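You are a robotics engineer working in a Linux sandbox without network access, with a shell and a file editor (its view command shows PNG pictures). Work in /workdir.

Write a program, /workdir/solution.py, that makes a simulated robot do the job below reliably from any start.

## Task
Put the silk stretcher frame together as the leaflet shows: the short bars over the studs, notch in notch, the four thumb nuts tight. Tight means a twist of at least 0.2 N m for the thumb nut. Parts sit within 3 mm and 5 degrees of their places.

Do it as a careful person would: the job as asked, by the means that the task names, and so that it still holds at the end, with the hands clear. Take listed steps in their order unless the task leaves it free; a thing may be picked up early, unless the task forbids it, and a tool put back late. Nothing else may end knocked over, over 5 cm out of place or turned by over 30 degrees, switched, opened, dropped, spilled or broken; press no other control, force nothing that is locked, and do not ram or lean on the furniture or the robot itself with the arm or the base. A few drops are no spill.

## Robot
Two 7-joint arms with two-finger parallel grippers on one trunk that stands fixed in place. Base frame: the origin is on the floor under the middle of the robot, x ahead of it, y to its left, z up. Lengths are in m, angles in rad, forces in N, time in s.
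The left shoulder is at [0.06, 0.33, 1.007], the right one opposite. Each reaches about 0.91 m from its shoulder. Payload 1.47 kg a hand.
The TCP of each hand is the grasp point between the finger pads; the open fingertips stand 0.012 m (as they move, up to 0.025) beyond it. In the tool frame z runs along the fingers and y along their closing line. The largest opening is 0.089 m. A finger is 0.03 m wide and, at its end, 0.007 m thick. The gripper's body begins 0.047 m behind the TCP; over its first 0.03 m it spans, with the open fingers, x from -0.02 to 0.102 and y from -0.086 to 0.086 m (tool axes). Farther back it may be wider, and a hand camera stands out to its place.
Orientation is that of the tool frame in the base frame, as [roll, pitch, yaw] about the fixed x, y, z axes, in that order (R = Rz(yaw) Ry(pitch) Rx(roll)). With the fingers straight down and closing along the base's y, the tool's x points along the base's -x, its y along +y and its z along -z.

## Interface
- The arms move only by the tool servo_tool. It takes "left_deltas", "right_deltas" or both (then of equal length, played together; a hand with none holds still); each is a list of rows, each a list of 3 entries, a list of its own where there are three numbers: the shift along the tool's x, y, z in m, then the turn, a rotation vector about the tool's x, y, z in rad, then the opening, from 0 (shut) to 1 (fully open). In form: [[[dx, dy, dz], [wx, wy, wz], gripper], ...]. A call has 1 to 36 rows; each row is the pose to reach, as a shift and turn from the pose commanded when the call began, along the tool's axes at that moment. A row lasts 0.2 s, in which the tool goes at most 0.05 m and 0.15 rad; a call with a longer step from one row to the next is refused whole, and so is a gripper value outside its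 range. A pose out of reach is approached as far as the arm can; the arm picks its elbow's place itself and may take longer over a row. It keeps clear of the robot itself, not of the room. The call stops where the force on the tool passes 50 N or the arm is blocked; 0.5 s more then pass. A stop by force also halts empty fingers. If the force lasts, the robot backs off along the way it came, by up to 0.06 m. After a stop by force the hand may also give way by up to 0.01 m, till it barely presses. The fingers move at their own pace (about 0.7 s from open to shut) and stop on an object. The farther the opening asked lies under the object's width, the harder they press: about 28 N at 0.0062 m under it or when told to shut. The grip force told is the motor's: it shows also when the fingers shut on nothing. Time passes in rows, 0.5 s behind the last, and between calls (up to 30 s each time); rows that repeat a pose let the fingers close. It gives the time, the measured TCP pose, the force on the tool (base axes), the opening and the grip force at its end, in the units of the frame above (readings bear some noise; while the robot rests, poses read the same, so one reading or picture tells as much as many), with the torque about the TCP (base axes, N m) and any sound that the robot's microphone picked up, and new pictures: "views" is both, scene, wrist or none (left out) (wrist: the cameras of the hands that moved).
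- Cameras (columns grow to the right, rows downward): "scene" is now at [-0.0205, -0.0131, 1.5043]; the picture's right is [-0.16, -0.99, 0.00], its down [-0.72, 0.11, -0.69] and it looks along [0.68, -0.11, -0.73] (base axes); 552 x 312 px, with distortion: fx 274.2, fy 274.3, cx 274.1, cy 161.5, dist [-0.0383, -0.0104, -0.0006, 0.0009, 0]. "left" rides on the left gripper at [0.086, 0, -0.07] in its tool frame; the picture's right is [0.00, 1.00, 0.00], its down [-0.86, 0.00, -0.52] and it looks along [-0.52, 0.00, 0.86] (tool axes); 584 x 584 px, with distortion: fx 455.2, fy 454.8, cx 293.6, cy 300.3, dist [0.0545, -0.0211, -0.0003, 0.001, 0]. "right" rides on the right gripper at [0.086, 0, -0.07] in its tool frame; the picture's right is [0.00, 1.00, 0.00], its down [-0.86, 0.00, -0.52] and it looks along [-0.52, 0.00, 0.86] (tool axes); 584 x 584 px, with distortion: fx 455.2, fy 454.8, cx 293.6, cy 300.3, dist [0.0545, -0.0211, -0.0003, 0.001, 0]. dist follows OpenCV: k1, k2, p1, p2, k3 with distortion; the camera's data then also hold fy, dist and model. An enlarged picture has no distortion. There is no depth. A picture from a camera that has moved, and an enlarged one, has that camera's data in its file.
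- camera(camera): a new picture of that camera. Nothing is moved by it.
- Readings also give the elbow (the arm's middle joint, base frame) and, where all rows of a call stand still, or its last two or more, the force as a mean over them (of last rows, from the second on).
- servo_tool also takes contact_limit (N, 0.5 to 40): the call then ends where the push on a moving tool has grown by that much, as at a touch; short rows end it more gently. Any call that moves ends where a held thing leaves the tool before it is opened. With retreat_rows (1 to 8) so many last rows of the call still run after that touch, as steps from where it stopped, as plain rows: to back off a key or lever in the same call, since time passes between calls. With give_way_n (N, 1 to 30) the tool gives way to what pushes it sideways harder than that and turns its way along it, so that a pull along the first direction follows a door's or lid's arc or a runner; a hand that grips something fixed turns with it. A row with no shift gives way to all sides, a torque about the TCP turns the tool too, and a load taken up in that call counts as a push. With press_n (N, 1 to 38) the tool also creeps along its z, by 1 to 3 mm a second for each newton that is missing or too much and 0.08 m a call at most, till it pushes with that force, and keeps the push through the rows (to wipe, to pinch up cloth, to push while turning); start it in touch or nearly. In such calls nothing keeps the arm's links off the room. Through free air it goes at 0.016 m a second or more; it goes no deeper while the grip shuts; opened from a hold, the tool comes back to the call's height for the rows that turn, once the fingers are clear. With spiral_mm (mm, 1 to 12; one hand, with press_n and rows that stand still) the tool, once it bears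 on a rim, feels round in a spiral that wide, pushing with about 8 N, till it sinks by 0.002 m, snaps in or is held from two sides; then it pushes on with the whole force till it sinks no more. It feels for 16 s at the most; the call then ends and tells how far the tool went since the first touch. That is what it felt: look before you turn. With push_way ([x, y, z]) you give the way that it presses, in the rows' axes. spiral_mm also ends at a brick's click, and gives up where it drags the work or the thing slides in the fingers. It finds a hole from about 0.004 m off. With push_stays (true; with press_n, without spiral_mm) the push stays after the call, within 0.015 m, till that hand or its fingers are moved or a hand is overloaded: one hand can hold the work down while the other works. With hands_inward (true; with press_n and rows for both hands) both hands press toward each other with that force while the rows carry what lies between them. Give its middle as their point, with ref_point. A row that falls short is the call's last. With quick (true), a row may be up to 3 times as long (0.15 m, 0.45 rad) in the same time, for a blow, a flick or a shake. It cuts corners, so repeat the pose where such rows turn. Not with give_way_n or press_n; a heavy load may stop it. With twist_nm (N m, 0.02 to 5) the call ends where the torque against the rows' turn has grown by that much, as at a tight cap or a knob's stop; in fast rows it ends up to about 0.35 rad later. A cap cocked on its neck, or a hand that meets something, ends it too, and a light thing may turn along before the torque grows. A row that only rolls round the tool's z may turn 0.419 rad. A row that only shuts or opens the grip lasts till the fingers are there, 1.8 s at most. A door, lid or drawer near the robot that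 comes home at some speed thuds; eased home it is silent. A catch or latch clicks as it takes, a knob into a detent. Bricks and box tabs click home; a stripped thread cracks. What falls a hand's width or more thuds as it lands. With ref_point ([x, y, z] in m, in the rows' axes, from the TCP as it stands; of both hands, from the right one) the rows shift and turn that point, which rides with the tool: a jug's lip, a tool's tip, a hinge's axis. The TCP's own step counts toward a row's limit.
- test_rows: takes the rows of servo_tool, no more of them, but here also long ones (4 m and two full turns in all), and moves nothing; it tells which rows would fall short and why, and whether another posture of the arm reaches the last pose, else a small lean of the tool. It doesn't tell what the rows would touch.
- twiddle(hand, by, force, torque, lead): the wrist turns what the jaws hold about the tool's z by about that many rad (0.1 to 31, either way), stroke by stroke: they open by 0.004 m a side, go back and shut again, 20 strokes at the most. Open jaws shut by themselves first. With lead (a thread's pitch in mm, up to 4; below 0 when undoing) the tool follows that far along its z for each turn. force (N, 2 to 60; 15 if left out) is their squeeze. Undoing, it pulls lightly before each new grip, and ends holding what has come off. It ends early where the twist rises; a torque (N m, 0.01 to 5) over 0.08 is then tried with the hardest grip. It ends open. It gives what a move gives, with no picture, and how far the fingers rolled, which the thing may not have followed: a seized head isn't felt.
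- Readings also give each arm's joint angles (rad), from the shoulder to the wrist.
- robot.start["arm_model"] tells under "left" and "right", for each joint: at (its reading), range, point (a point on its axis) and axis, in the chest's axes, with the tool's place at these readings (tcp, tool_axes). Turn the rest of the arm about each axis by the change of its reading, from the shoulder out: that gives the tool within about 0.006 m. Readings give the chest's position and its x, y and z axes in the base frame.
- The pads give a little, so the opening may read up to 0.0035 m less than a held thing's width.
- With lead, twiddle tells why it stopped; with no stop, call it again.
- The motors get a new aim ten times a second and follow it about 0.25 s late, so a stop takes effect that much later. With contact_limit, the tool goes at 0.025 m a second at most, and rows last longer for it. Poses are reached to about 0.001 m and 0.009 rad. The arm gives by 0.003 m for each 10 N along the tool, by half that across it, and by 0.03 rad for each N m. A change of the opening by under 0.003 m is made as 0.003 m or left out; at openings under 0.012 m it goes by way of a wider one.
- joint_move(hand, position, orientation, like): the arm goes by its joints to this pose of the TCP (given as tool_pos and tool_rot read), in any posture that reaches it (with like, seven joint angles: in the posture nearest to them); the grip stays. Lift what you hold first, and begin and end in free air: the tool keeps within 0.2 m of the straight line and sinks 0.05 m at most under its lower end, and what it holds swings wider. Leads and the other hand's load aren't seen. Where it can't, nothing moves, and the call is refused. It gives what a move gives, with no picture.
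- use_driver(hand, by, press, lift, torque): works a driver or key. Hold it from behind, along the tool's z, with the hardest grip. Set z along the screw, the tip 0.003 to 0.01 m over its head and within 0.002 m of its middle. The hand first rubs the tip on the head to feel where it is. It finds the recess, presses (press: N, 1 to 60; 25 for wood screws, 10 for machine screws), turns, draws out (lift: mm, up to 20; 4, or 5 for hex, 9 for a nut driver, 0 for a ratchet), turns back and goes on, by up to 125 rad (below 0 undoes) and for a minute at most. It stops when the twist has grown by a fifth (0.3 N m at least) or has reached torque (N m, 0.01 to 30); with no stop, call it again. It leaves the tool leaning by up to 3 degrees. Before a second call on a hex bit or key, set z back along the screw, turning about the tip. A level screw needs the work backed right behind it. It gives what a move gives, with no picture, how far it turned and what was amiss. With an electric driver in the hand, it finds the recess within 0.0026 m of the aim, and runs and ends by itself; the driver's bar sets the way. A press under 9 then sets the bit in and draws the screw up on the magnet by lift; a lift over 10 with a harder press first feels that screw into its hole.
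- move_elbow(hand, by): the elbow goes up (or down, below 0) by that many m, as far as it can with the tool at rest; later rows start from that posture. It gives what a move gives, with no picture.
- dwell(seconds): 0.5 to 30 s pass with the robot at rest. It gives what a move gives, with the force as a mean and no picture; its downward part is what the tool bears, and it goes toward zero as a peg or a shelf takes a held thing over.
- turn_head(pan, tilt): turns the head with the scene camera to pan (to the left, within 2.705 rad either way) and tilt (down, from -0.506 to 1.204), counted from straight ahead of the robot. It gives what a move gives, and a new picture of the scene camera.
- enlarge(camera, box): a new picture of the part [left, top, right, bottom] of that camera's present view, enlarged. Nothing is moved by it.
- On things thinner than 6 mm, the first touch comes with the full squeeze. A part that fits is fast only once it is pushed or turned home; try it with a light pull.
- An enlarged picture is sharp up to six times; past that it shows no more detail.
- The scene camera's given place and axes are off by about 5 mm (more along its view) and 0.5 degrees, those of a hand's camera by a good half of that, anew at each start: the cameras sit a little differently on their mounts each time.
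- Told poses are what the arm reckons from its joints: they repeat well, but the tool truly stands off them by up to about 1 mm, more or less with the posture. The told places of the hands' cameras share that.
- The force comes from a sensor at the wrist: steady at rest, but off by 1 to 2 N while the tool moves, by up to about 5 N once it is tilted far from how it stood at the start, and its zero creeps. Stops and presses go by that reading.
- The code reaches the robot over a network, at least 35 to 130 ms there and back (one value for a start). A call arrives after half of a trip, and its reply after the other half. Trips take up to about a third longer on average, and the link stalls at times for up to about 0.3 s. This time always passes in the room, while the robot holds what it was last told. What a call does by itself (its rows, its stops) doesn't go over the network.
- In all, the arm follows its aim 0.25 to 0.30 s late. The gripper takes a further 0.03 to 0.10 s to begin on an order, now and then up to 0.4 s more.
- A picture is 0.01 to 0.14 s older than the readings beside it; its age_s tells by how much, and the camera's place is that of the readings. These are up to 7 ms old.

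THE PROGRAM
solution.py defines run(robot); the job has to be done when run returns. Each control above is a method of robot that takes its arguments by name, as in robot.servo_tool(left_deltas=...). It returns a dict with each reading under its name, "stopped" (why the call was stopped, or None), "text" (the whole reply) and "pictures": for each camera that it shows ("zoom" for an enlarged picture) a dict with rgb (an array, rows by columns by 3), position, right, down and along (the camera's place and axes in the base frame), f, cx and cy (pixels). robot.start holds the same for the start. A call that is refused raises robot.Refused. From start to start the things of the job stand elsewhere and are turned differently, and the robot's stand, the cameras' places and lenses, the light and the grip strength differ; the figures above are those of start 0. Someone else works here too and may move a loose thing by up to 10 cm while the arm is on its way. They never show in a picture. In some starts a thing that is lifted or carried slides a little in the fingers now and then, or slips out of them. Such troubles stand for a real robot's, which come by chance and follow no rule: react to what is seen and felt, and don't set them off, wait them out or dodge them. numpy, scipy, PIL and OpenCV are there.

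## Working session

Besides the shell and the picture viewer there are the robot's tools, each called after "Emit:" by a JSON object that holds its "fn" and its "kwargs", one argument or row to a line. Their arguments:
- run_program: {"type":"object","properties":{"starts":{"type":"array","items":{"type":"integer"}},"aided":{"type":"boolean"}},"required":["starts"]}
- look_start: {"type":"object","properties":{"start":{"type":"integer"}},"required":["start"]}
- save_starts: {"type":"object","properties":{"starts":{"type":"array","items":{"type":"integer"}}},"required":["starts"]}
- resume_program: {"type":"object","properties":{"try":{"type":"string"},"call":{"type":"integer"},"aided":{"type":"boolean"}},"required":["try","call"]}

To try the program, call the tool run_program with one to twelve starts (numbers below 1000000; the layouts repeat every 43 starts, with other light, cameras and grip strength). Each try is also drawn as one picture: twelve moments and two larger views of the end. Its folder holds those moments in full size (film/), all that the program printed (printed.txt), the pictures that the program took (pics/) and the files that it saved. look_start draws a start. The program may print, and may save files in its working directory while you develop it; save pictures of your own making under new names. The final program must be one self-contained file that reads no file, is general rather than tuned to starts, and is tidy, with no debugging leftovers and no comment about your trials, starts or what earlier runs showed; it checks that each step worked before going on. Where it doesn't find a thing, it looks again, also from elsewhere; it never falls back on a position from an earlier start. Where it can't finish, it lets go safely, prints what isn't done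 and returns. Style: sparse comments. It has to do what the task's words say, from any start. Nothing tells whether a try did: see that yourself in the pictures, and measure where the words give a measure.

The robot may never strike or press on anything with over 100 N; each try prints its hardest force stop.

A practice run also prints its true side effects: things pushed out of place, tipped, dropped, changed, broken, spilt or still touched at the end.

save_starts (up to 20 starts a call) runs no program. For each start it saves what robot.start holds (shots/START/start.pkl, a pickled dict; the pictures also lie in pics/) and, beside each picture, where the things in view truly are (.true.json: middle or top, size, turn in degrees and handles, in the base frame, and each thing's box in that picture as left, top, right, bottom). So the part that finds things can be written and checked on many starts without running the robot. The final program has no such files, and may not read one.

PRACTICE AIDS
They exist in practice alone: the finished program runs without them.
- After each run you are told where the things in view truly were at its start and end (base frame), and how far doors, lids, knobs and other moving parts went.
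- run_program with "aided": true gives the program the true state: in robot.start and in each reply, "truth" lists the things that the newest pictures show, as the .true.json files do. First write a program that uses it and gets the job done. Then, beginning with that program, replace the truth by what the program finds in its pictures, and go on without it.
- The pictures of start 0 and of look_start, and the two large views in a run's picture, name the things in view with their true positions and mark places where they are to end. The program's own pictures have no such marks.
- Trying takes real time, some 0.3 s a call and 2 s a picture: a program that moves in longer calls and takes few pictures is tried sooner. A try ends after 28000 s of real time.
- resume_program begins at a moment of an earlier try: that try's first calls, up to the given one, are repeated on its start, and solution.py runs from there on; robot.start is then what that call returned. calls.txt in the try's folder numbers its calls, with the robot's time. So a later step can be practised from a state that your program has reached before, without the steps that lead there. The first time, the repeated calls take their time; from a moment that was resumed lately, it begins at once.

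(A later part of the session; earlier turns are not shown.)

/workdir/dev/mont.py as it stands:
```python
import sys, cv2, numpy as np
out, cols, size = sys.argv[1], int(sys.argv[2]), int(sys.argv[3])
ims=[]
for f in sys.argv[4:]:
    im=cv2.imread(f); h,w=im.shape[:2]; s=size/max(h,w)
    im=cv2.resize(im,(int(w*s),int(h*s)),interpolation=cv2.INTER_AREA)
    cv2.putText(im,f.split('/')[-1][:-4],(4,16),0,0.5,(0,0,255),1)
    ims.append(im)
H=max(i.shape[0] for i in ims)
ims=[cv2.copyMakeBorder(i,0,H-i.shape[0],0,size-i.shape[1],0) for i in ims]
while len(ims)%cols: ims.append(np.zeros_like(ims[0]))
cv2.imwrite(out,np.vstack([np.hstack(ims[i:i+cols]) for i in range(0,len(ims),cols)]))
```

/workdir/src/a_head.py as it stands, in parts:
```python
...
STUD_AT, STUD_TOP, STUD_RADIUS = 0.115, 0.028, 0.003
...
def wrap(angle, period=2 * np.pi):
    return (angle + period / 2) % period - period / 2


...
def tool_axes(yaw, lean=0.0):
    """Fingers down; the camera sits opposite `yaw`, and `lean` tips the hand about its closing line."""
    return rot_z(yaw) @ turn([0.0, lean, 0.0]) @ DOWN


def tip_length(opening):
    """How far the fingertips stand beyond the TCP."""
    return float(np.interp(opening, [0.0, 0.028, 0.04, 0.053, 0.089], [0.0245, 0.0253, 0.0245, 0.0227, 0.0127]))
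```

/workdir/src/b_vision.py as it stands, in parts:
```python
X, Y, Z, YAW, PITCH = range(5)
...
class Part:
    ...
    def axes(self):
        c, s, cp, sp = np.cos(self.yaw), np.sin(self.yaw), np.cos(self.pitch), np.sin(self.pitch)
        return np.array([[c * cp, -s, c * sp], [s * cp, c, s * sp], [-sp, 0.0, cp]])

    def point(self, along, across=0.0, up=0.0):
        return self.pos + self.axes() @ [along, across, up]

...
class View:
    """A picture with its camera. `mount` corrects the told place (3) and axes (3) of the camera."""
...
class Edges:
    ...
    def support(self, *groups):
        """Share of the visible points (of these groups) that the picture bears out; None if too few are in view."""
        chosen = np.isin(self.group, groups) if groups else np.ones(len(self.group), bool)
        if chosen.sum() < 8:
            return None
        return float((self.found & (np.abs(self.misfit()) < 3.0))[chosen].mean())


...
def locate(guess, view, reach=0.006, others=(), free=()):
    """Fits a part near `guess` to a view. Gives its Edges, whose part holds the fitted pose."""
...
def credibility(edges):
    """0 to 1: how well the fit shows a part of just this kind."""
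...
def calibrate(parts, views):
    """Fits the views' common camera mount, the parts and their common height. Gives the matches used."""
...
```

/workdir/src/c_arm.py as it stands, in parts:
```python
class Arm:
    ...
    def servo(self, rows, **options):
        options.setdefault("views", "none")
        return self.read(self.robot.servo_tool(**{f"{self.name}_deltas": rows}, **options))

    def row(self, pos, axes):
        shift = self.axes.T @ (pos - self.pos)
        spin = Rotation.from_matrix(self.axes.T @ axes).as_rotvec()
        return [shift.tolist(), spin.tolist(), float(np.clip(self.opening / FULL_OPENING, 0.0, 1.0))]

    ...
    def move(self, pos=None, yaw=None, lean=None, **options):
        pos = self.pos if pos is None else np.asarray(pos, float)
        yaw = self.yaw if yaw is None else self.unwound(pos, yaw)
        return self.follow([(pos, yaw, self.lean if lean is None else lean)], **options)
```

View /workdir/dev/leaf.png

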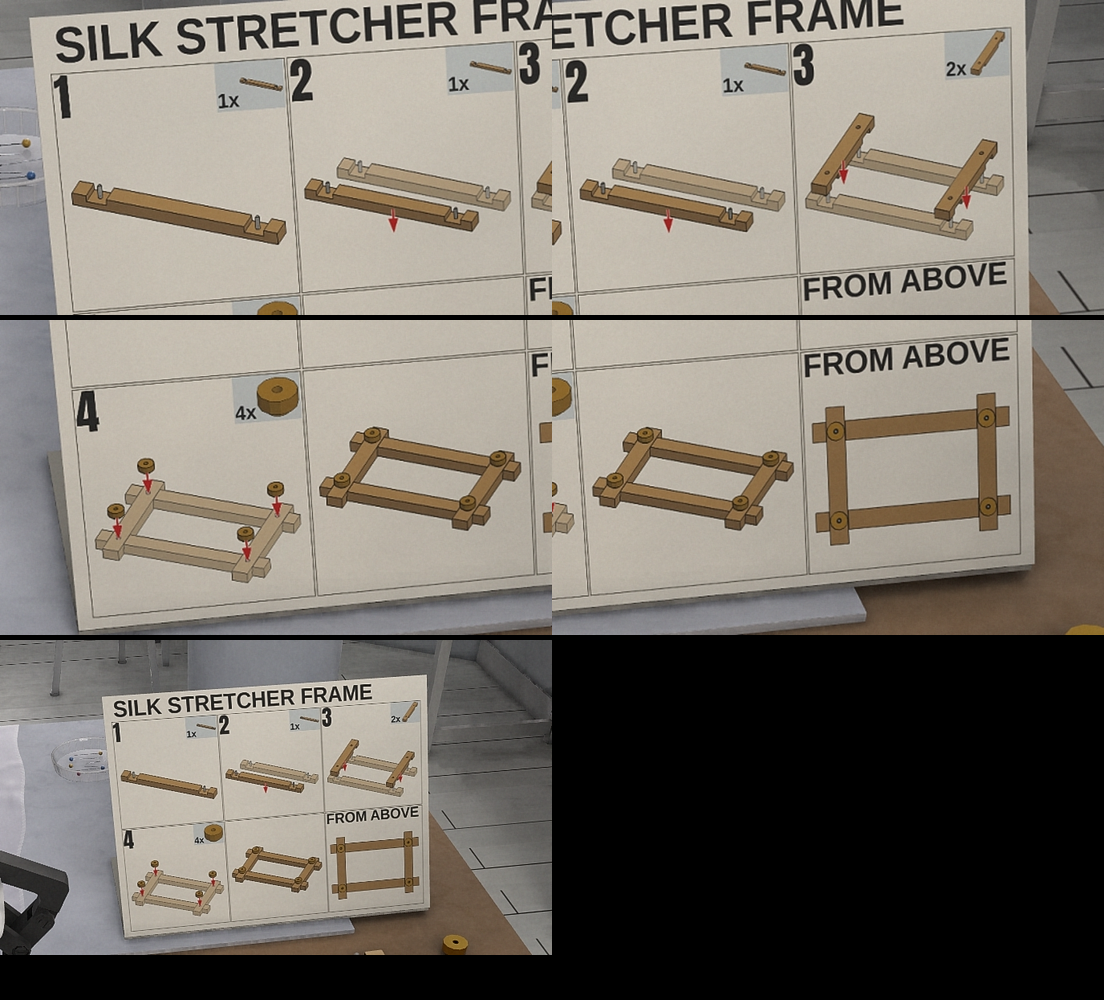

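View /workdir/start0/pics/000_scene.png

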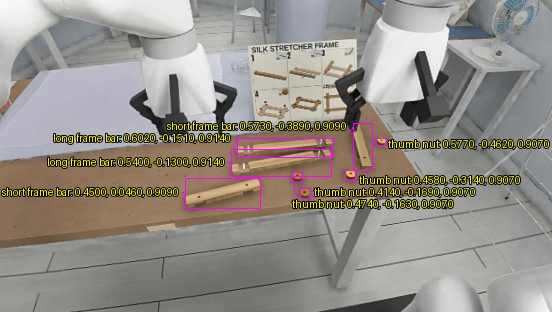

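View /workdir/dev/ov0.png

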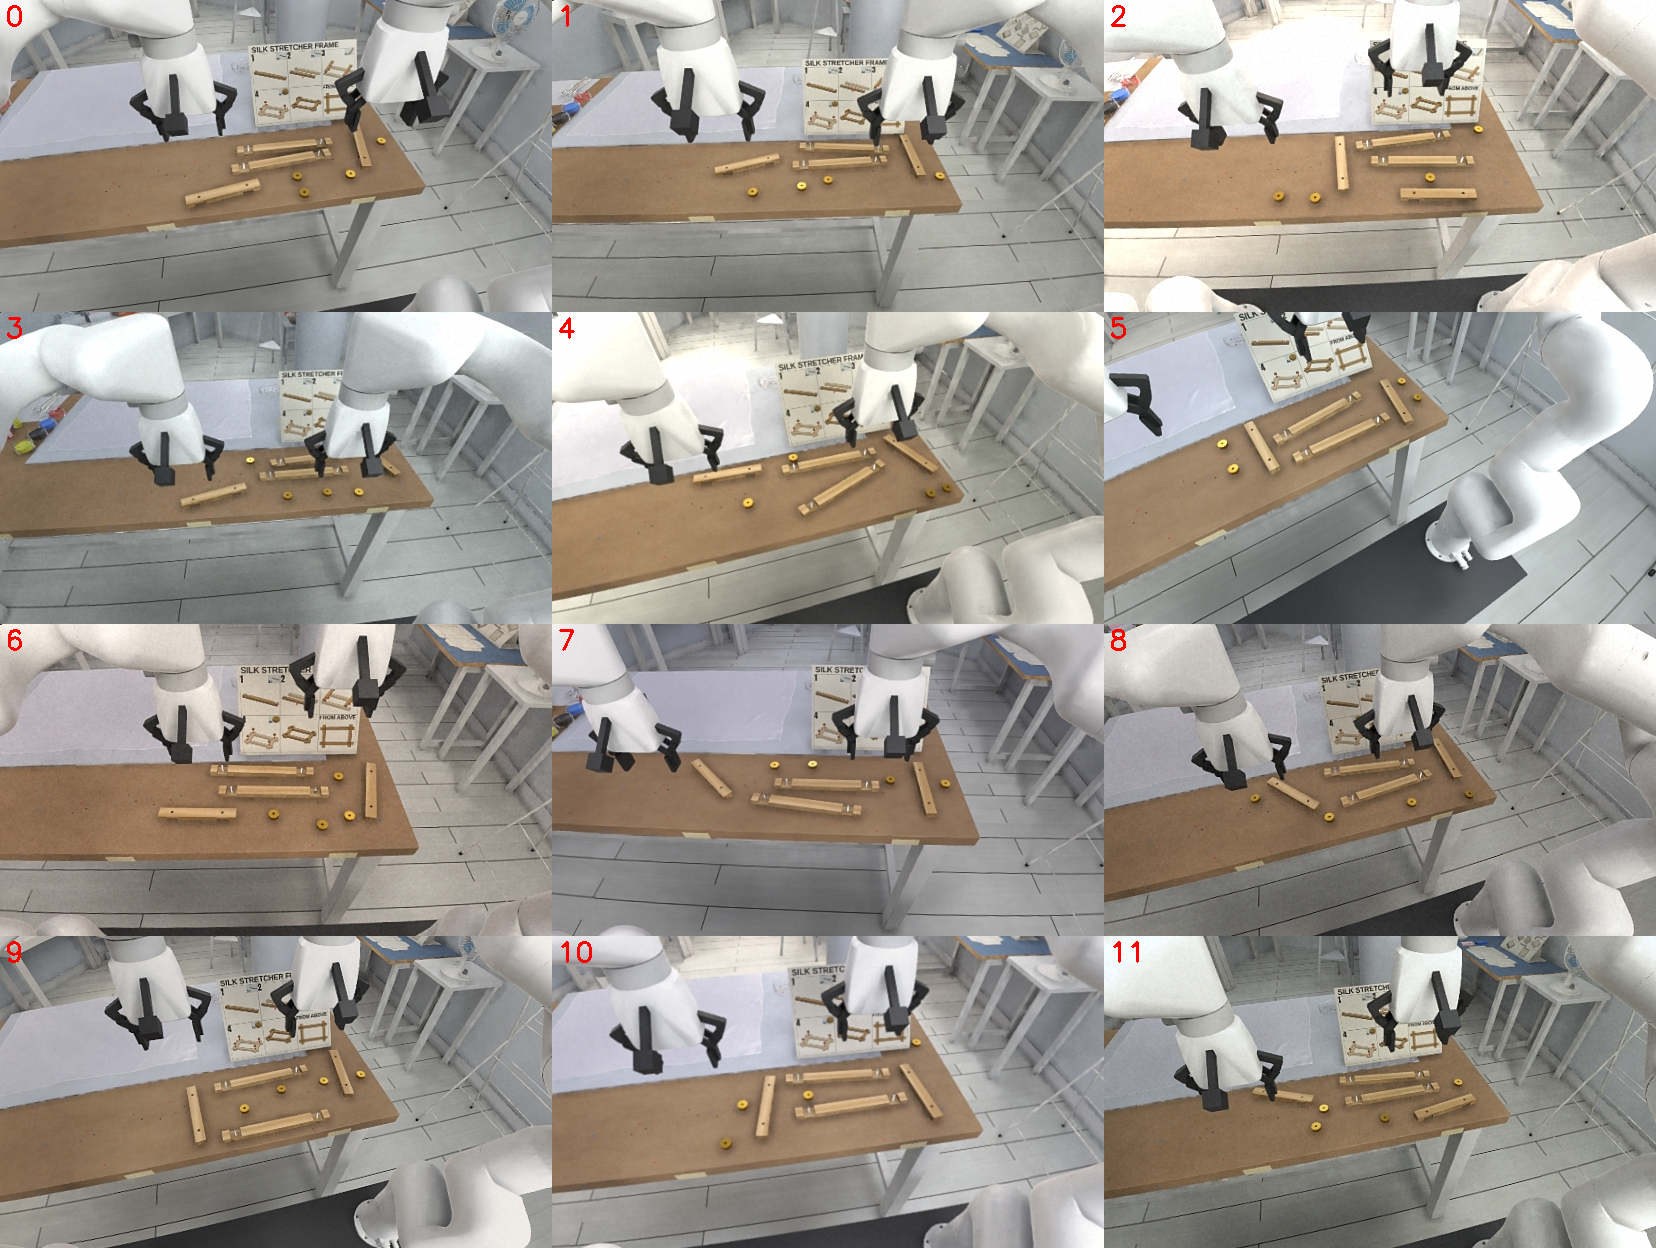

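```bash
cd /workdir && cat > dev/x0.py <<'EOF'
import pickle
np.set_printoptions(precision=2, suppress=True, linewidth=200)
class Exp:
    def __init__(self, robot):
        self.robot = robot
        self.L, self.R = Arm(robot, "left"), Arm(robot, "right")
        self.mount = np.zeros(6)
        self.log = []
        self.level = 0.9
    def view(self, r, tag=""):
        a = self.R
        self.log.append((tag, a.name, r["pictures"][a.name], r.get("truth"), a.pos, a.axes))
        return View(r["pictures"][a.name], self.mount)
    def look(self, p, yaw, lean=0.0, tag=""):
        return self.view(self.R.move(p, yaw, lean, rest=1, views="wrist"), tag)
    def say(self, tag, r):
        a = self.R
        print(f"{tag}: t {r['time_s']:.0f} pos", a.pos * 1e3, f"yaw {a.yaw:.3f} w {a.width*1e3:.1f} F", a.force, "T", a.torque, r["stopped"])
    def pick(self, part, yaw, tips=0.003):
        a = self.R
        a.opening = 0.05
        v = self.look(part.point(0, 0, 0.075), yaw, tag="pre")
        e = locate(part, v, 0.004)
        print("pre", part.kind, (e.part.state - part.state) * 1e3, round(credibility(e), 2))
        part.state[:] = e.part.state
        if part.kind != "nut":
            yaw = yaw + wrap(part.yaw - yaw, np.pi)
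        z = self.level + tips + tip_length(0.028)
        r = a.move([*part.pos[:2], z], yaw, rest=1, step=0.02); self.say("down", r)
        a.opening = 0.0
        r = a.servo([a.row(a.pos, a.axes)]); self.say("shut", r)
        self.rel = a.axes.T @ (part.pos - a.pos); self.relyaw = part.yaw - a.yaw
        r = a.move(a.pos + [0, 0, 0.05], views="wrist", rest=1); self.say("lift", r)
        return self.view(r, "held")
    def held(self, part):
        a = self.R
        return Part(part.kind, a.pos + a.axes @ self.rel, a.yaw + self.relyaw)
    def save(self):
        pickle.dump(self.log, open("log.pkl", "wb"))
EOF
cat > dev/x1.py <<'EOF'
def run(robot):
    E = Exp(robot); R, L = E.R, E.L
    L.move([0.32, 0.45, 1.15], 1.2)
    T = {"lf": ("long", 0.427, -0.199, 91), "lr": ("long", 0.535, -0.172, -81), "sa": ("short", 0.475, -0.406, -9), "sb": ("short", 0.517, 0.016, 5),
         "n1": ("nut", 0.45, -0.475, 0), "n2": ("nut", 0.478, 0.105, 0), "n3": ("nut", 0.542, -0.475, 0), "n4": ("nut", 0.579, 0.111, 0)}
    P = {k: Part(v[0], [v[1], v[2], 0.9], np.radians(v[3])) for k, v in T.items()}
    c = np.array([0.44, -0.28, 1.02])
    R.move([0.38, -0.28, 1.15], -0.6)
    views = [E.look(c, yaw, tag="cal") for yaw in (-0.6, -1.57, np.pi, 1.57)] + [E.look(c, np.pi, 0.5, tag="cal")]
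    ms = calibrate(list(P.values()), views)
    print("mount", E.mount * 1e3, len(ms), ms[0].part.pos)
    for p in P.values(): p.state[Z] = ms[0].part.pos[2]
    E.level = ms[0].part.pos[2]
    for name, x in (("lf", 0.375), ("lr", 0.505)):
        p = P[name]
        R.move([0.42, -0.19, 1.02], -np.pi / 2, 0.0)
        E.pick(p, -np.pi / 2)
        yaw = R.yaw + wrap(np.pi / 2 - E.held(p).yaw, np.pi)
        tgt = np.array([x, -0.19, E.level]) - tool_axes(yaw) @ E.rel
        R.move(tgt + [0, 0, 0.04], yaw)
        r = R.move(tgt + [0, 0, 0.003], yaw, step=0.02, rest=1); E.say("above", r)
        r = R.move(tgt - [0, 0, 0.003], yaw, step=0.002, contact_limit=3); E.say("touch", r)
        p.state[:] = E.held(p).state; p.state[Z] = E.level
        print("expected", p.state * 1e3)
        R.opening = 0.045
        r = R.servo([R.row(R.pos, R.axes)]); E.say("open", r)
        R.move(R.pos + [0, 0, 0.04])
        v = E.look([x, -0.19, 1.04], -np.pi / 2, tag="placed")
        e = locate(p, v, 0.003); print("seen", e.part.state * 1e3, credibility(e))
    for y in (-0.305, -0.075):
        for yaw in (np.pi, ):
            v = E.look([0.44, y, 1.0], yaw, tag="site")
            for name in ("lf", "lr"):
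                e = locate(P[name], v, 0.003); print("seen", name, e.part.state * 1e3, round(credibility(e), 2), e.part.point(STUD_AT) * 1e3, e.part.point(-STUD_AT) * 1e3)
    E.save()
EOF
cat src/a_head.py src/b_vision.py src/c_arm.py dev/x0.py dev/x1.py > solution.py
```

```text
(no output)
```

Emit:
{"fn": "run_program", "kwargs": {
  "starts": [5],
  "aided": true
}}

```text
start 5: the program ran to its end; ended at 53 s after 31 calls; force stops 0; side effects: none; picture: runs/009_start5/film.png
truly, at the start (base frame, m): long frame bar middle [0.535, -0.172, 0.914], turned -81.0 degrees; long frame bar middle [0.427, -0.199, 0.914], turned 91.0 degrees; short frame bar middle [0.517, 0.016, 0.909], turned 5.0 degrees; short frame bar middle [0.475, -0.406, 0.909], turned -9.0 degrees; thumb nut middle [0.579, 0.111, 0.907], turned 99.0 degrees; thumb nut middle [0.542, -0.475, 0.907], turned -107.0 degrees; thumb nut middle [0.478, 0.105, 0.907], turned 112.0 degrees; thumb nut middle [0.45, -0.475, 0.907], turned -8.0 degrees
truly, at the end (base frame, m): long frame bar middle [0.506, -0.19, 0.914], turned -91.0 degrees; long frame bar middle [0.376, -0.189, 0.914], turned 89.0 degrees; short frame bar middle [0.517, 0.016, 0.909], turned 5.0 degrees; short frame bar middle [0.475, -0.406, 0.909], turned -9.0 degrees; thumb nut middle [0.579, 0.111, 0.907], turned 99.0 degrees; thumb nut middle [0.542, -0.475, 0.907], turned -107.0 degrees; thumb nut middle [0.478, 0.105, 0.907], turned 112.0 degrees; thumb nut middle [0.45, -0.475, 0.907], turned -8.0 degrees; frame leaflet middle [0.749, -0.25, 1.02], turned -90.0 degrees
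mount [ 1.6  -2.08  0.16 -5.62 -1.53  4.27] 15 [ 0.42 -0.2   0.9 ]
pre long [ 0.43 -0.03  0.   -0.32  0.  ] 0.88
down: t 26 pos [ 425.2 -199.   927.7] yaw 4.730 w 50.0 F [0.  0.1 0.2] T [-0.01 -0.01  0.  ] None
shut: t 27 pos [ 425.1 -199.   927.8] yaw 4.730 w 28.0 F [-0.1  0.2  0.1] T [-0.01  0.01  0.  ] None
lift: t 28 pos [ 425.  -199.1  978.2] yaw 4.730 w 28.0 F [-0.1  0.1 -0.9] T [ 0.   -0.02 -0.01] None
above: t 30 pos [ 374.6 -190.2  930.6] yaw 4.704 w 28.0 F [-0.1  0.2 -0.9] T [-0.02 -0.02  0.  ] None
touch: t 31 pos [ 375.2 -189.   927.4] yaw 4.706 w 28.0 F [-0.3  0.   0.2] T [ 0.06 -0.03  0.02] stopped in row 3 (right hand): the force on the tool changed by as much as was asked; the commanded pose now lies on the row's line, as far along as the tool got
expected [ 375.38 -189.    899.76 1567.86    0.  ]
open: t 32 pos [ 374.7 -190.   927.6] yaw 4.706 w 44.4 F [0.1 0.  0.2] T [0.01 0.01 0.  ] None
seen [ 374.62 -189.64  899.76 1565.06    0.  ] 0.8917125035623468
pre long [ 1.37 -0.46  0.   -2.64  0.  ] 0.88
down: t 39 pos [ 534.  -172.3  928. ] yaw 4.866 w 49.6 F [0.1 0.1 0.4] T [-0.01  0.01  0.  ] None
shut: t 40 pos [ 533.9 -172.3  928. ] yaw 4.866 w 28.0 F [-0.2  0.   0.3] T [ 0.05 -0.04  0.01] None
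lift: t 41 pos [ 533.7 -171.8  978.1] yaw 4.867 w 28.0 F [-0.1 -0.2 -0.8] T [ 0.03 -0.02 -0.01] None
above: t 43 pos [ 505.1 -190.8  931.3] yaw 4.706 w 28.0 F [-0.3  0.3 -0.8] T [-0.04 -0.04  0.  ] None
touch: t 45 pos [ 505.4 -190.2  927.9] yaw 4.706 w 28.0 F [0.1 0.  0. ] T [-0.06 -0.04  0.01] stopped in row 4 (right hand): the force on the tool changed by as much as was asked; the commanded pose now lies on the row's line, as far along as the tool got
expected [  505.05  -189.82   899.76 -1574.07     0.  ]
open: t 46 pos [ 505.4 -190.2  927.9] yaw 4.706 w 44.4 F [-0.3  0.   0.2] T [ 0.01 -0.04  0.  ] None
seen [  504.52  -189.75   899.76 -1574.97     0.  ] 0.8979544910872833
seen lf [ 374.05 -189.05  899.76 1562.72    0.  ] 0.83 [374.98 -74.05 899.76] [ 373.12 -304.04  899.76]
seen lr [  504.18  -188.95   899.76 -1573.12     0.  ] 0.32 [ 503.91 -303.95  899.76] [504.45 -73.95 899.76]
seen lf [ 374.87 -189.63  899.76 1564.87    0.  ] 0.83 [375.56 -74.63 899.76] [ 374.19 -304.63  899.76]
seen lr [  505.47  -189.68   899.76 -1573.81     0.  ] 0.26 [ 505.13 -304.68  899.76] [505.82 -74.68 899.76]
```

```bash
cd /workdir && ls runs/009_start5/pics | grep png | tr '\n' ' '; cat runs/009_start5/calls.txt | cut -c1-150 | tail -22; python dev/mont.py dev/m.png 3 584 $(ls runs/009_start5/pics/*right.png | tail -6)
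```

```text
000_left.png 000_right.png 000_scene.png 003_right.png 005_right.png 006_right.png 008_right.png 009_right.png 012_right.png 016_right.png 023_right.png 026_right.png 029_right.png 037_right.png 038_right.png 039_right.png 10 25.5 s servo_tool
11 26.6 s servo_tool
12 27.8 s servo_tool
13 28.9 s servo_tool
14 30.1 s servo_tool
15 31.4 s servo_tool
16 32.4 s servo_tool
17 33.4 s servo_tool
18 34.6 s servo_tool
19 35.6 s servo_tool
20 37.2 s servo_tool
21 38.7 s servo_tool
22 39.9 s servo_tool
23 41.0 s servo_tool
24 42.2 s servo_tool
25 43.4 s servo_tool
26 44.7 s servo_tool
27 45.7 s servo_tool
28 46.7 s servo_tool
29 47.9 s servo_tool
30 51.3 s servo_tool
31 53.4 s servo_tool
```

View /workdir/dev/m.png

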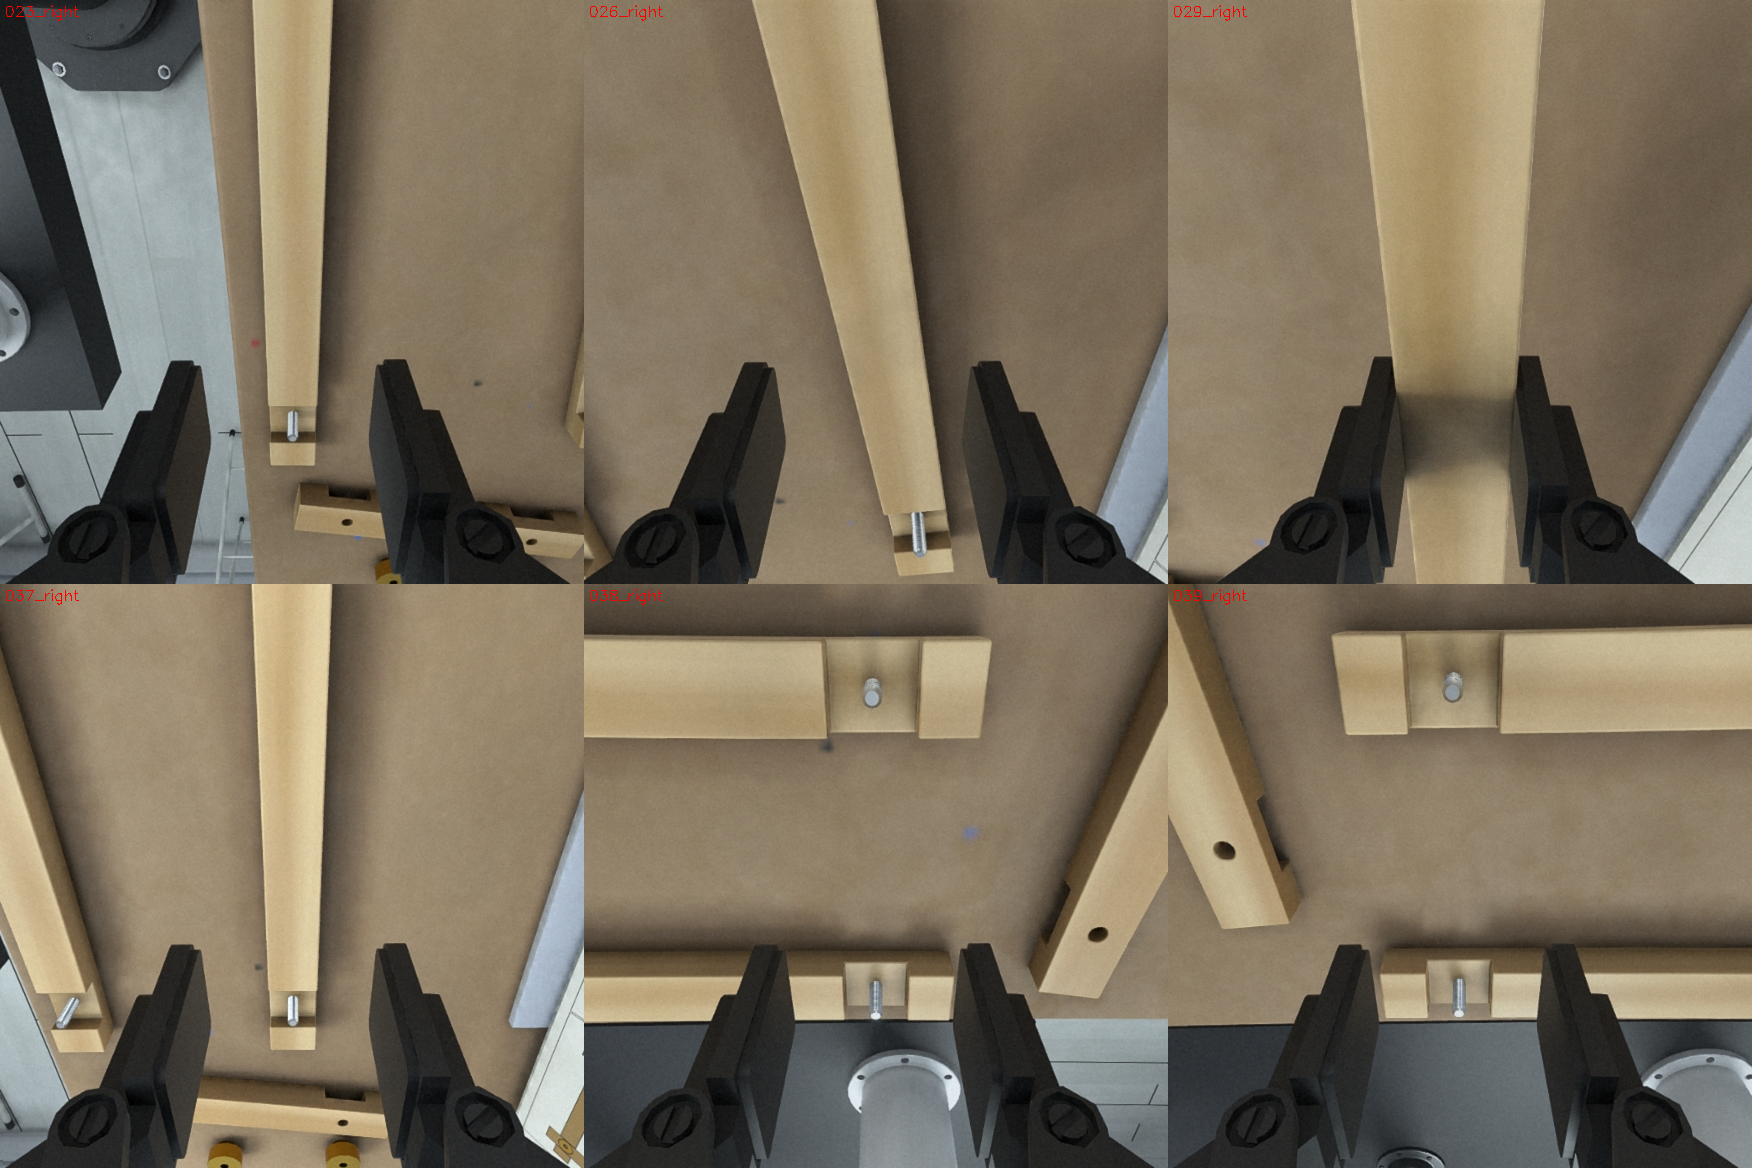

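```bash
cd /workdir && cat > dev/x2.py <<'EOF'
def run(robot):
    E = Exp(robot); R, L = E.R, E.L
    E.mount[:] = np.array([1.6, -2.08, 0.16, -5.62, -1.53, 4.27]) * 1e-3; E.level = lv = 0.89976
    lf, lr = Part("long", [0.3746, -0.1895, lv], 1.564), Part("long", [0.5048, -0.1895, lv], 1.568)
    sa = Part("short", [0.474, -0.406, lv], np.radians(-9))
    v = E.pick(sa, np.pi)
    h = E.held(sa)
    e = locate(h, v, 0.002, free=(PITCH,)); print("in hand", (e.part.state - h.state) * 1e3, round(credibility(e), 2), [e.support(g) for g in range(6)])
    E.rel = R.axes.T @ (e.part.pos - R.pos); E.relyaw = e.part.yaw - R.yaw
    def site():
        a, b = lf.point(-STUD_AT), lr.point(-STUD_AT)
        return (a + b) / 2, np.arctan2(*(b - a)[1::-1]), np.linalg.norm(b - a)
    def remeasure():
        c = site()[0]
        v = E.look(c + [0, -0.045, 0.09], np.pi, tag="site")
        for p in (lf, lr):
            e = locate(p, v, 0.002, [E.held(sa)]); p.state[:] = e.part.state
        print("  studs", lf.point(-STUD_AT)[:2] * 1e3, lr.point(-STUD_AT)[:2] * 1e3, f"span {site()[2]*1e3:.2f}")
    remeasure()
    for off in ([0, 0], [0.001, 0], [0, 0.001], [0.0012, -0.0012], [-0.002, 0.002]):
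        c, ang, span = site()
        yaw = R.yaw + wrap(ang - E.held(sa).yaw, np.pi)
        tgt = c + [*off, 0] - tool_axes(yaw) @ E.rel
        R.move(tgt + [0, 0, 0.04], yaw)
        r = R.move(tgt + [0, 0, 0.023], yaw, rest=1, views="wrist"); E.view(r, "hover")
        print("off", off, "actual", (E.held(sa).pos - c) * 1e3, round(wrap(E.held(sa).yaw - ang, np.pi) * 1e3, 1))
        r = R.move(tgt - [0, 0, 0.003], yaw, step=0.002, contact_limit=4, views="wrist"); E.view(r, "in")
        print("  ended", (E.held(sa).pos - c) * 1e3, R.force, R.torque, bool(r["stopped"]))
        R.move(R.pos + [0, 0, 0.035], step=0.01)
        remeasure()
    E.save()
EOF
cat src/a_head.py src/b_vision.py src/c_arm.py dev/x0.py dev/x2.py > solution.py
```

```text
(no output)
```

Emit:
{"fn": "resume_program", "kwargs": {
  "try": "009_start5",
  "call": 31
}}

```text
start 5: the program ran to its end; ended at 98 s after 30 calls; force stops 0; side effects: frame cross b is still touched; picture: runs/010_start5/film.png
truly, at the start (base frame, m): long frame bar middle [0.535, -0.172, 0.914], turned -81.0 degrees; long frame bar middle [0.427, -0.199, 0.914], turned 91.0 degrees; short frame bar middle [0.517, 0.016, 0.909], turned 5.0 degrees; short frame bar middle [0.475, -0.406, 0.909], turned -9.0 degrees; thumb nut middle [0.579, 0.111, 0.907], turned 99.0 degrees; thumb nut middle [0.542, -0.475, 0.907], turned -107.0 degrees; thumb nut middle [0.478, 0.105, 0.907], turned 112.0 degrees; thumb nut middle [0.45, -0.475, 0.907], turned -8.0 degrees
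truly, at the end (base frame, m): long frame bar middle [0.507, -0.191, 0.914], turned -90.0 degrees; long frame bar middle [0.376, -0.189, 0.914], turned 90.0 degrees; short frame bar middle [0.517, 0.016, 0.909], turned 5.0 degrees; short frame bar middle [0.441, -0.351, 0.971], turned 0.0 degrees; thumb nut middle [0.579, 0.111, 0.907], turned 99.0 degrees; thumb nut middle [0.542, -0.475, 0.907], turned -107.0 degrees; thumb nut middle [0.478, 0.105, 0.907], turned 112.0 degrees; thumb nut middle [0.45, -0.475, 0.907], turned -8.0 degrees; frame leaflet middle [0.749, -0.25, 1.02], turned -90.0 degrees
pre short [-0.12  0.63  0.   10.43  0.  ] 0.96
down: t 57 pos [ 474.  -404.8  927.7] yaw 3.004 w 49.6 F [-0.2  0.1 -0.1] T [-0.01 -0.03  0.  ] None
shut: t 59 pos [ 474.1 -404.7  927.9] yaw 2.996 w 28.0 F [0.  0.1 0.1] T [-0.01 -0.08  0.  ] None
lift: t 60 pos [ 473.7 -405.   978.1] yaw 2.996 w 28.0 F [ 0.   0.2 -0.4] T [-0.02 -0.01 -0.01] None
in hand [ 0.03  0.81  0.    2.83 -0.09] 0.8 [0.8823529411764706, 0.6764705882352942, None, None, 1.0, 1.0]
  studs [ 372.93 -304.17] [ 503.71 -304.55] span 130.78
off [0, 0] actual [ 0.53 -0.69 22.2 ] 1.1
  ended [-0.11 -0.13 -0.2 ] [-0.1  0.   0.8] [ 0.04  0.1  -0.01] True
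  studs [ 373.1  -304.76] [ 503.15 -305.21] span 130.05
off [0.001, 0] actual [ 0.34  0.74 23.  ] -5.3
  ended [ 1.55 -0.32 -0.1 ] [-0.6 -0.1  1.7] [0.04 0.06 0.  ] True
  studs [ 374.38 -305.16] [ 504.42 -305.49] span 130.04
off [0, 0.001] actual [ 0.05  1.71 22.5 ] -5.3
  ended [ 0.35  0.97 -0.1 ] [-0.1 -0.2  0.2] [ 0.04 -0.01 -0.01] True
  studs [ 374.56 -304.5 ] [ 504.25 -305.33] span 129.70
off [0.0012, -0.0012] actual [ 1.15 -1.33 23.5 ] -3.5
  ended [ 1.41 -0.23 17.5 ] [-1.   0.3  0.7] [ 0.04 -0.12  0.02] True
  studs [ 374.54 -304.37] [ 505.1  -305.58] span 130.56
off [-0.002, 0.002] actual [-2.    3.22 22.5 ] 1.4
  ended [-1.6   2.48 18.7 ] [-0.1 -0.3  0.2] [ 0.03 -0.09  0.  ] True
  studs [ 374.29 -304.39] [ 504.84 -305.59] span 130.55
```

```bash
cd /workdir && cat > dev/x3.py <<'EOF'
def run(robot):
    E = Exp(robot); R, L = E.R, E.L
    E.mount[:] = np.array([1.6, -2.08, 0.16, -5.62, -1.53, 4.27]) * 1e-3; E.level = lv = 0.89976
    lf, lr = Part("long", [0.3746, -0.1895, lv], 1.564), Part("long", [0.5048, -0.1895, lv], 1.568)
    for sa, end in ((Part("short", [0.474, -0.406, lv], np.radians(-9)), -1), (Part("short", [0.516, 0.016, lv], np.radians(5)), 1)):
        v = E.pick(sa, np.pi)
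        h = E.held(sa)
        e = locate(h, v, 0.002, free=(PITCH,)); print("in hand", (e.part.state - h.state) * 1e3, round(credibility(e), 2))
        E.rel = R.axes.T @ (e.part.pos - R.pos); E.relyaw = e.part.yaw - R.yaw
        def site():
            a, b = lf.point(end * STUD_AT), lr.point(end * STUD_AT)
            return (a + b) / 2, np.arctan2(*(b - a)[1::-1]), np.linalg.norm(b - a)
        v = E.look(site()[0] + [0, 0.045 * end, 0.09], np.pi, tag="site")
        for p in (lf, lr):
            e = locate(p, v, 0.002, [E.held(sa)]); p.state[:] = e.part.state
        c, ang, span = site()
        print("  studs", lf.point(end * STUD_AT)[:2] * 1e3, lr.point(end * STUD_AT)[:2] * 1e3, f"span {span*1e3:.2f}")
        yaw = R.yaw + wrap(ang - E.held(sa).yaw, np.pi)
        tgt = c - tool_axes(yaw) @ E.rel
        R.move(tgt + [0, 0, 0.04], yaw)
        r = R.move(tgt + [0, 0, 0.023], yaw, rest=1, views="wrist"); E.view(r, "hover")
        print("actual", (E.held(sa).pos - c) * 1e3, round(wrap(E.held(sa).yaw - ang, np.pi) * 1e3, 1))
        r = R.move(tgt - [0, 0, 0.003], yaw, step=0.002, contact_limit=6, views="wrist"); E.view(r, "in")
        print("  ended", (E.held(sa).pos - c) * 1e3, R.force, R.torque, bool(r["stopped"]))
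        R.opening = 0.045
        R.servo([R.row(R.pos, R.axes)])
        R.move(R.pos + [0, 0, 0.05])
    n = Part("nut", [0.449, -0.475, lv])
    v = E.pick(n, -np.pi / 2, tips=0.005)
    h = E.held(n)
    e = locate(h, v, 0.002); print("in hand", (e.part.state - h.state) * 1e3, round(credibility(e), 2))
    s = lf.point(-STUD_AT)
    for dz, dx in ((0.06, 0.03), (0.035, 0.0)):
        E.look(s + [0, -dx, dz] - tool_axes(-np.pi / 2) @ E.rel, -np.pi / 2, tag="stud")
    E.look(s + [0, 0.04, 0.04] - tool_axes(-np.pi / 2) @ E.rel, -np.pi / 2, tag="stud")
    print(E.rel, s, lf.state, lr.state)
    E.save()
EOF
cat src/a_head.py src/b_vision.py src/c_arm.py dev/x0.py dev/x3.py > solution.py
```

```text
(no output)
```

Emit:
{"fn": "resume_program", "kwargs": {
  "try": "009_start5",
  "call": 31
}}

```text
start 5: the program ran to its end; ended at 98 s after 27 calls; force stops 0; side effects: frame nut is still touched; picture: runs/011_start5/film.png
truly, at the start (base frame, m): long frame bar middle [0.535, -0.172, 0.914], turned -81.0 degrees; long frame bar middle [0.427, -0.199, 0.914], turned 91.0 degrees; short frame bar middle [0.517, 0.016, 0.909], turned 5.0 degrees; short frame bar middle [0.475, -0.406, 0.909], turned -9.0 degrees; thumb nut middle [0.579, 0.111, 0.907], turned 99.0 degrees; thumb nut middle [0.542, -0.475, 0.907], turned -107.0 degrees; thumb nut middle [0.478, 0.105, 0.907], turned 112.0 degrees; thumb nut middle [0.45, -0.475, 0.907], turned -8.0 degrees
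truly, at the end (base frame, m): long frame bar middle [0.506, -0.19, 0.914], turned -91.0 degrees; long frame bar middle [0.376, -0.189, 0.914], turned 89.0 degrees; short frame bar middle [0.443, -0.075, 0.909], turned 0.0 degrees; short frame bar middle [0.44, -0.305, 0.909], turned 0.0 degrees; thumb nut middle [0.579, 0.111, 0.907], turned 99.0 degrees; thumb nut middle [0.542, -0.475, 0.907], turned -107.0 degrees; thumb nut middle [0.478, 0.105, 0.907], turned 112.0 degrees; thumb nut middle [0.375, -0.265, 0.948], turned -8.0 degrees; frame leaflet middle [0.749, -0.25, 1.02], turned -90.0 degrees
pre short [-0.12  0.63  0.   10.44  0.  ] 0.96
down: t 57 pos [ 474.  -404.8  927.7] yaw 3.004 w 49.6 F [-0.2  0.1 -0.1] T [-0.01 -0.03  0.  ] None
shut: t 59 pos [ 474.1 -404.7  927.9] yaw 2.996 w 28.0 F [0.  0.1 0.1] T [-0.01 -0.08  0.  ] None
lift: t 60 pos [ 473.7 -405.   978.1] yaw 2.996 w 28.0 F [ 0.   0.2 -0.4] T [-0.02 -0.01 -0.01] None
in hand [0.04 0.81 0.   2.81 0.13] 0.8
  studs [ 372.89 -304.17] [ 503.62 -304.56] span 130.73
actual [ 0.43 -0.09 22.9 ] 0.1
  ended [ 0.37 -0.03 -0.1 ] [0.  0.  0.2] [0.01 0.01 0.  ] True
pre short [ 0.15 -0.16  0.   -0.4   0.  ] 0.96
down: t 74 pos [516.4  16.6 928.7] yaw 3.233 w 50.4 F [-0.1 -0.1  0.3] T [ 0.02 -0.02  0.  ] None
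shut: t 76 pos [516.4  16.6 928.6] yaw 3.233 w 28.0 F [-0.1 -0.1  0.2] T [ 0.05 -0.08  0.  ] None
lift: t 77 pos [515.9  16.9 978.2] yaw 3.233 w 28.0 F [ 0.   0.  -0.3] T [ 0.   -0.01  0.  ] None
in hand [-0.02  0.62  0.    5.39  2.07] 0.86
  studs [375.98 -75.07] [506.48 -74.92] span 130.50
actual [-0.07 -0.92 22.2 ] 0.1
  ended [ 0.49  0.41 -0.2 ] [-0.5 -0.5  4.4] [-0.02  0.11  0.01] False
pre nut [-0.23  0.82  0.    0.    0.  ] 1.0
down: t 91 pos [ 449.6 -473.7  930.8] yaw 4.716 w 50.4 F [-0.4 -0.2  0.3] T [ 0.04 -0.07  0.  ] None
shut: t 92 pos [ 449.5 -473.6  930.9] yaw 4.716 w 26.8 F [-0.3 -0.2  0.5] T [ 0.02 -0.04 -0.01] None
lift: t 94 pos [ 449.  -473.8  981.1] yaw 4.716 w 26.8 F [-0.3 -0.2 -0.3] T [ 0.04 -0.06  0.  ] None
in hand [-0.44  0.27  0.    0.    0.  ] 1.0
[-0.   -0.    0.03] [ 0.37 -0.31  0.9 ] [ 0.37 -0.19  0.9   1.56  0.  ] [ 0.51 -0.19  0.9   1.56  0.  ]
```

```bash
cd /workdir && tail -5 runs/011_start5/calls.txt; python dev/mont.py dev/m.png 3 584 $(ls runs/011_start5/pics/*right.png | tail -9)
```

```text
54 92.5 s servo_tool
55 93.7 s servo_tool
56 95.3 s servo_tool
57 96.3 s servo_tool
58 97.6 s servo_tool
```

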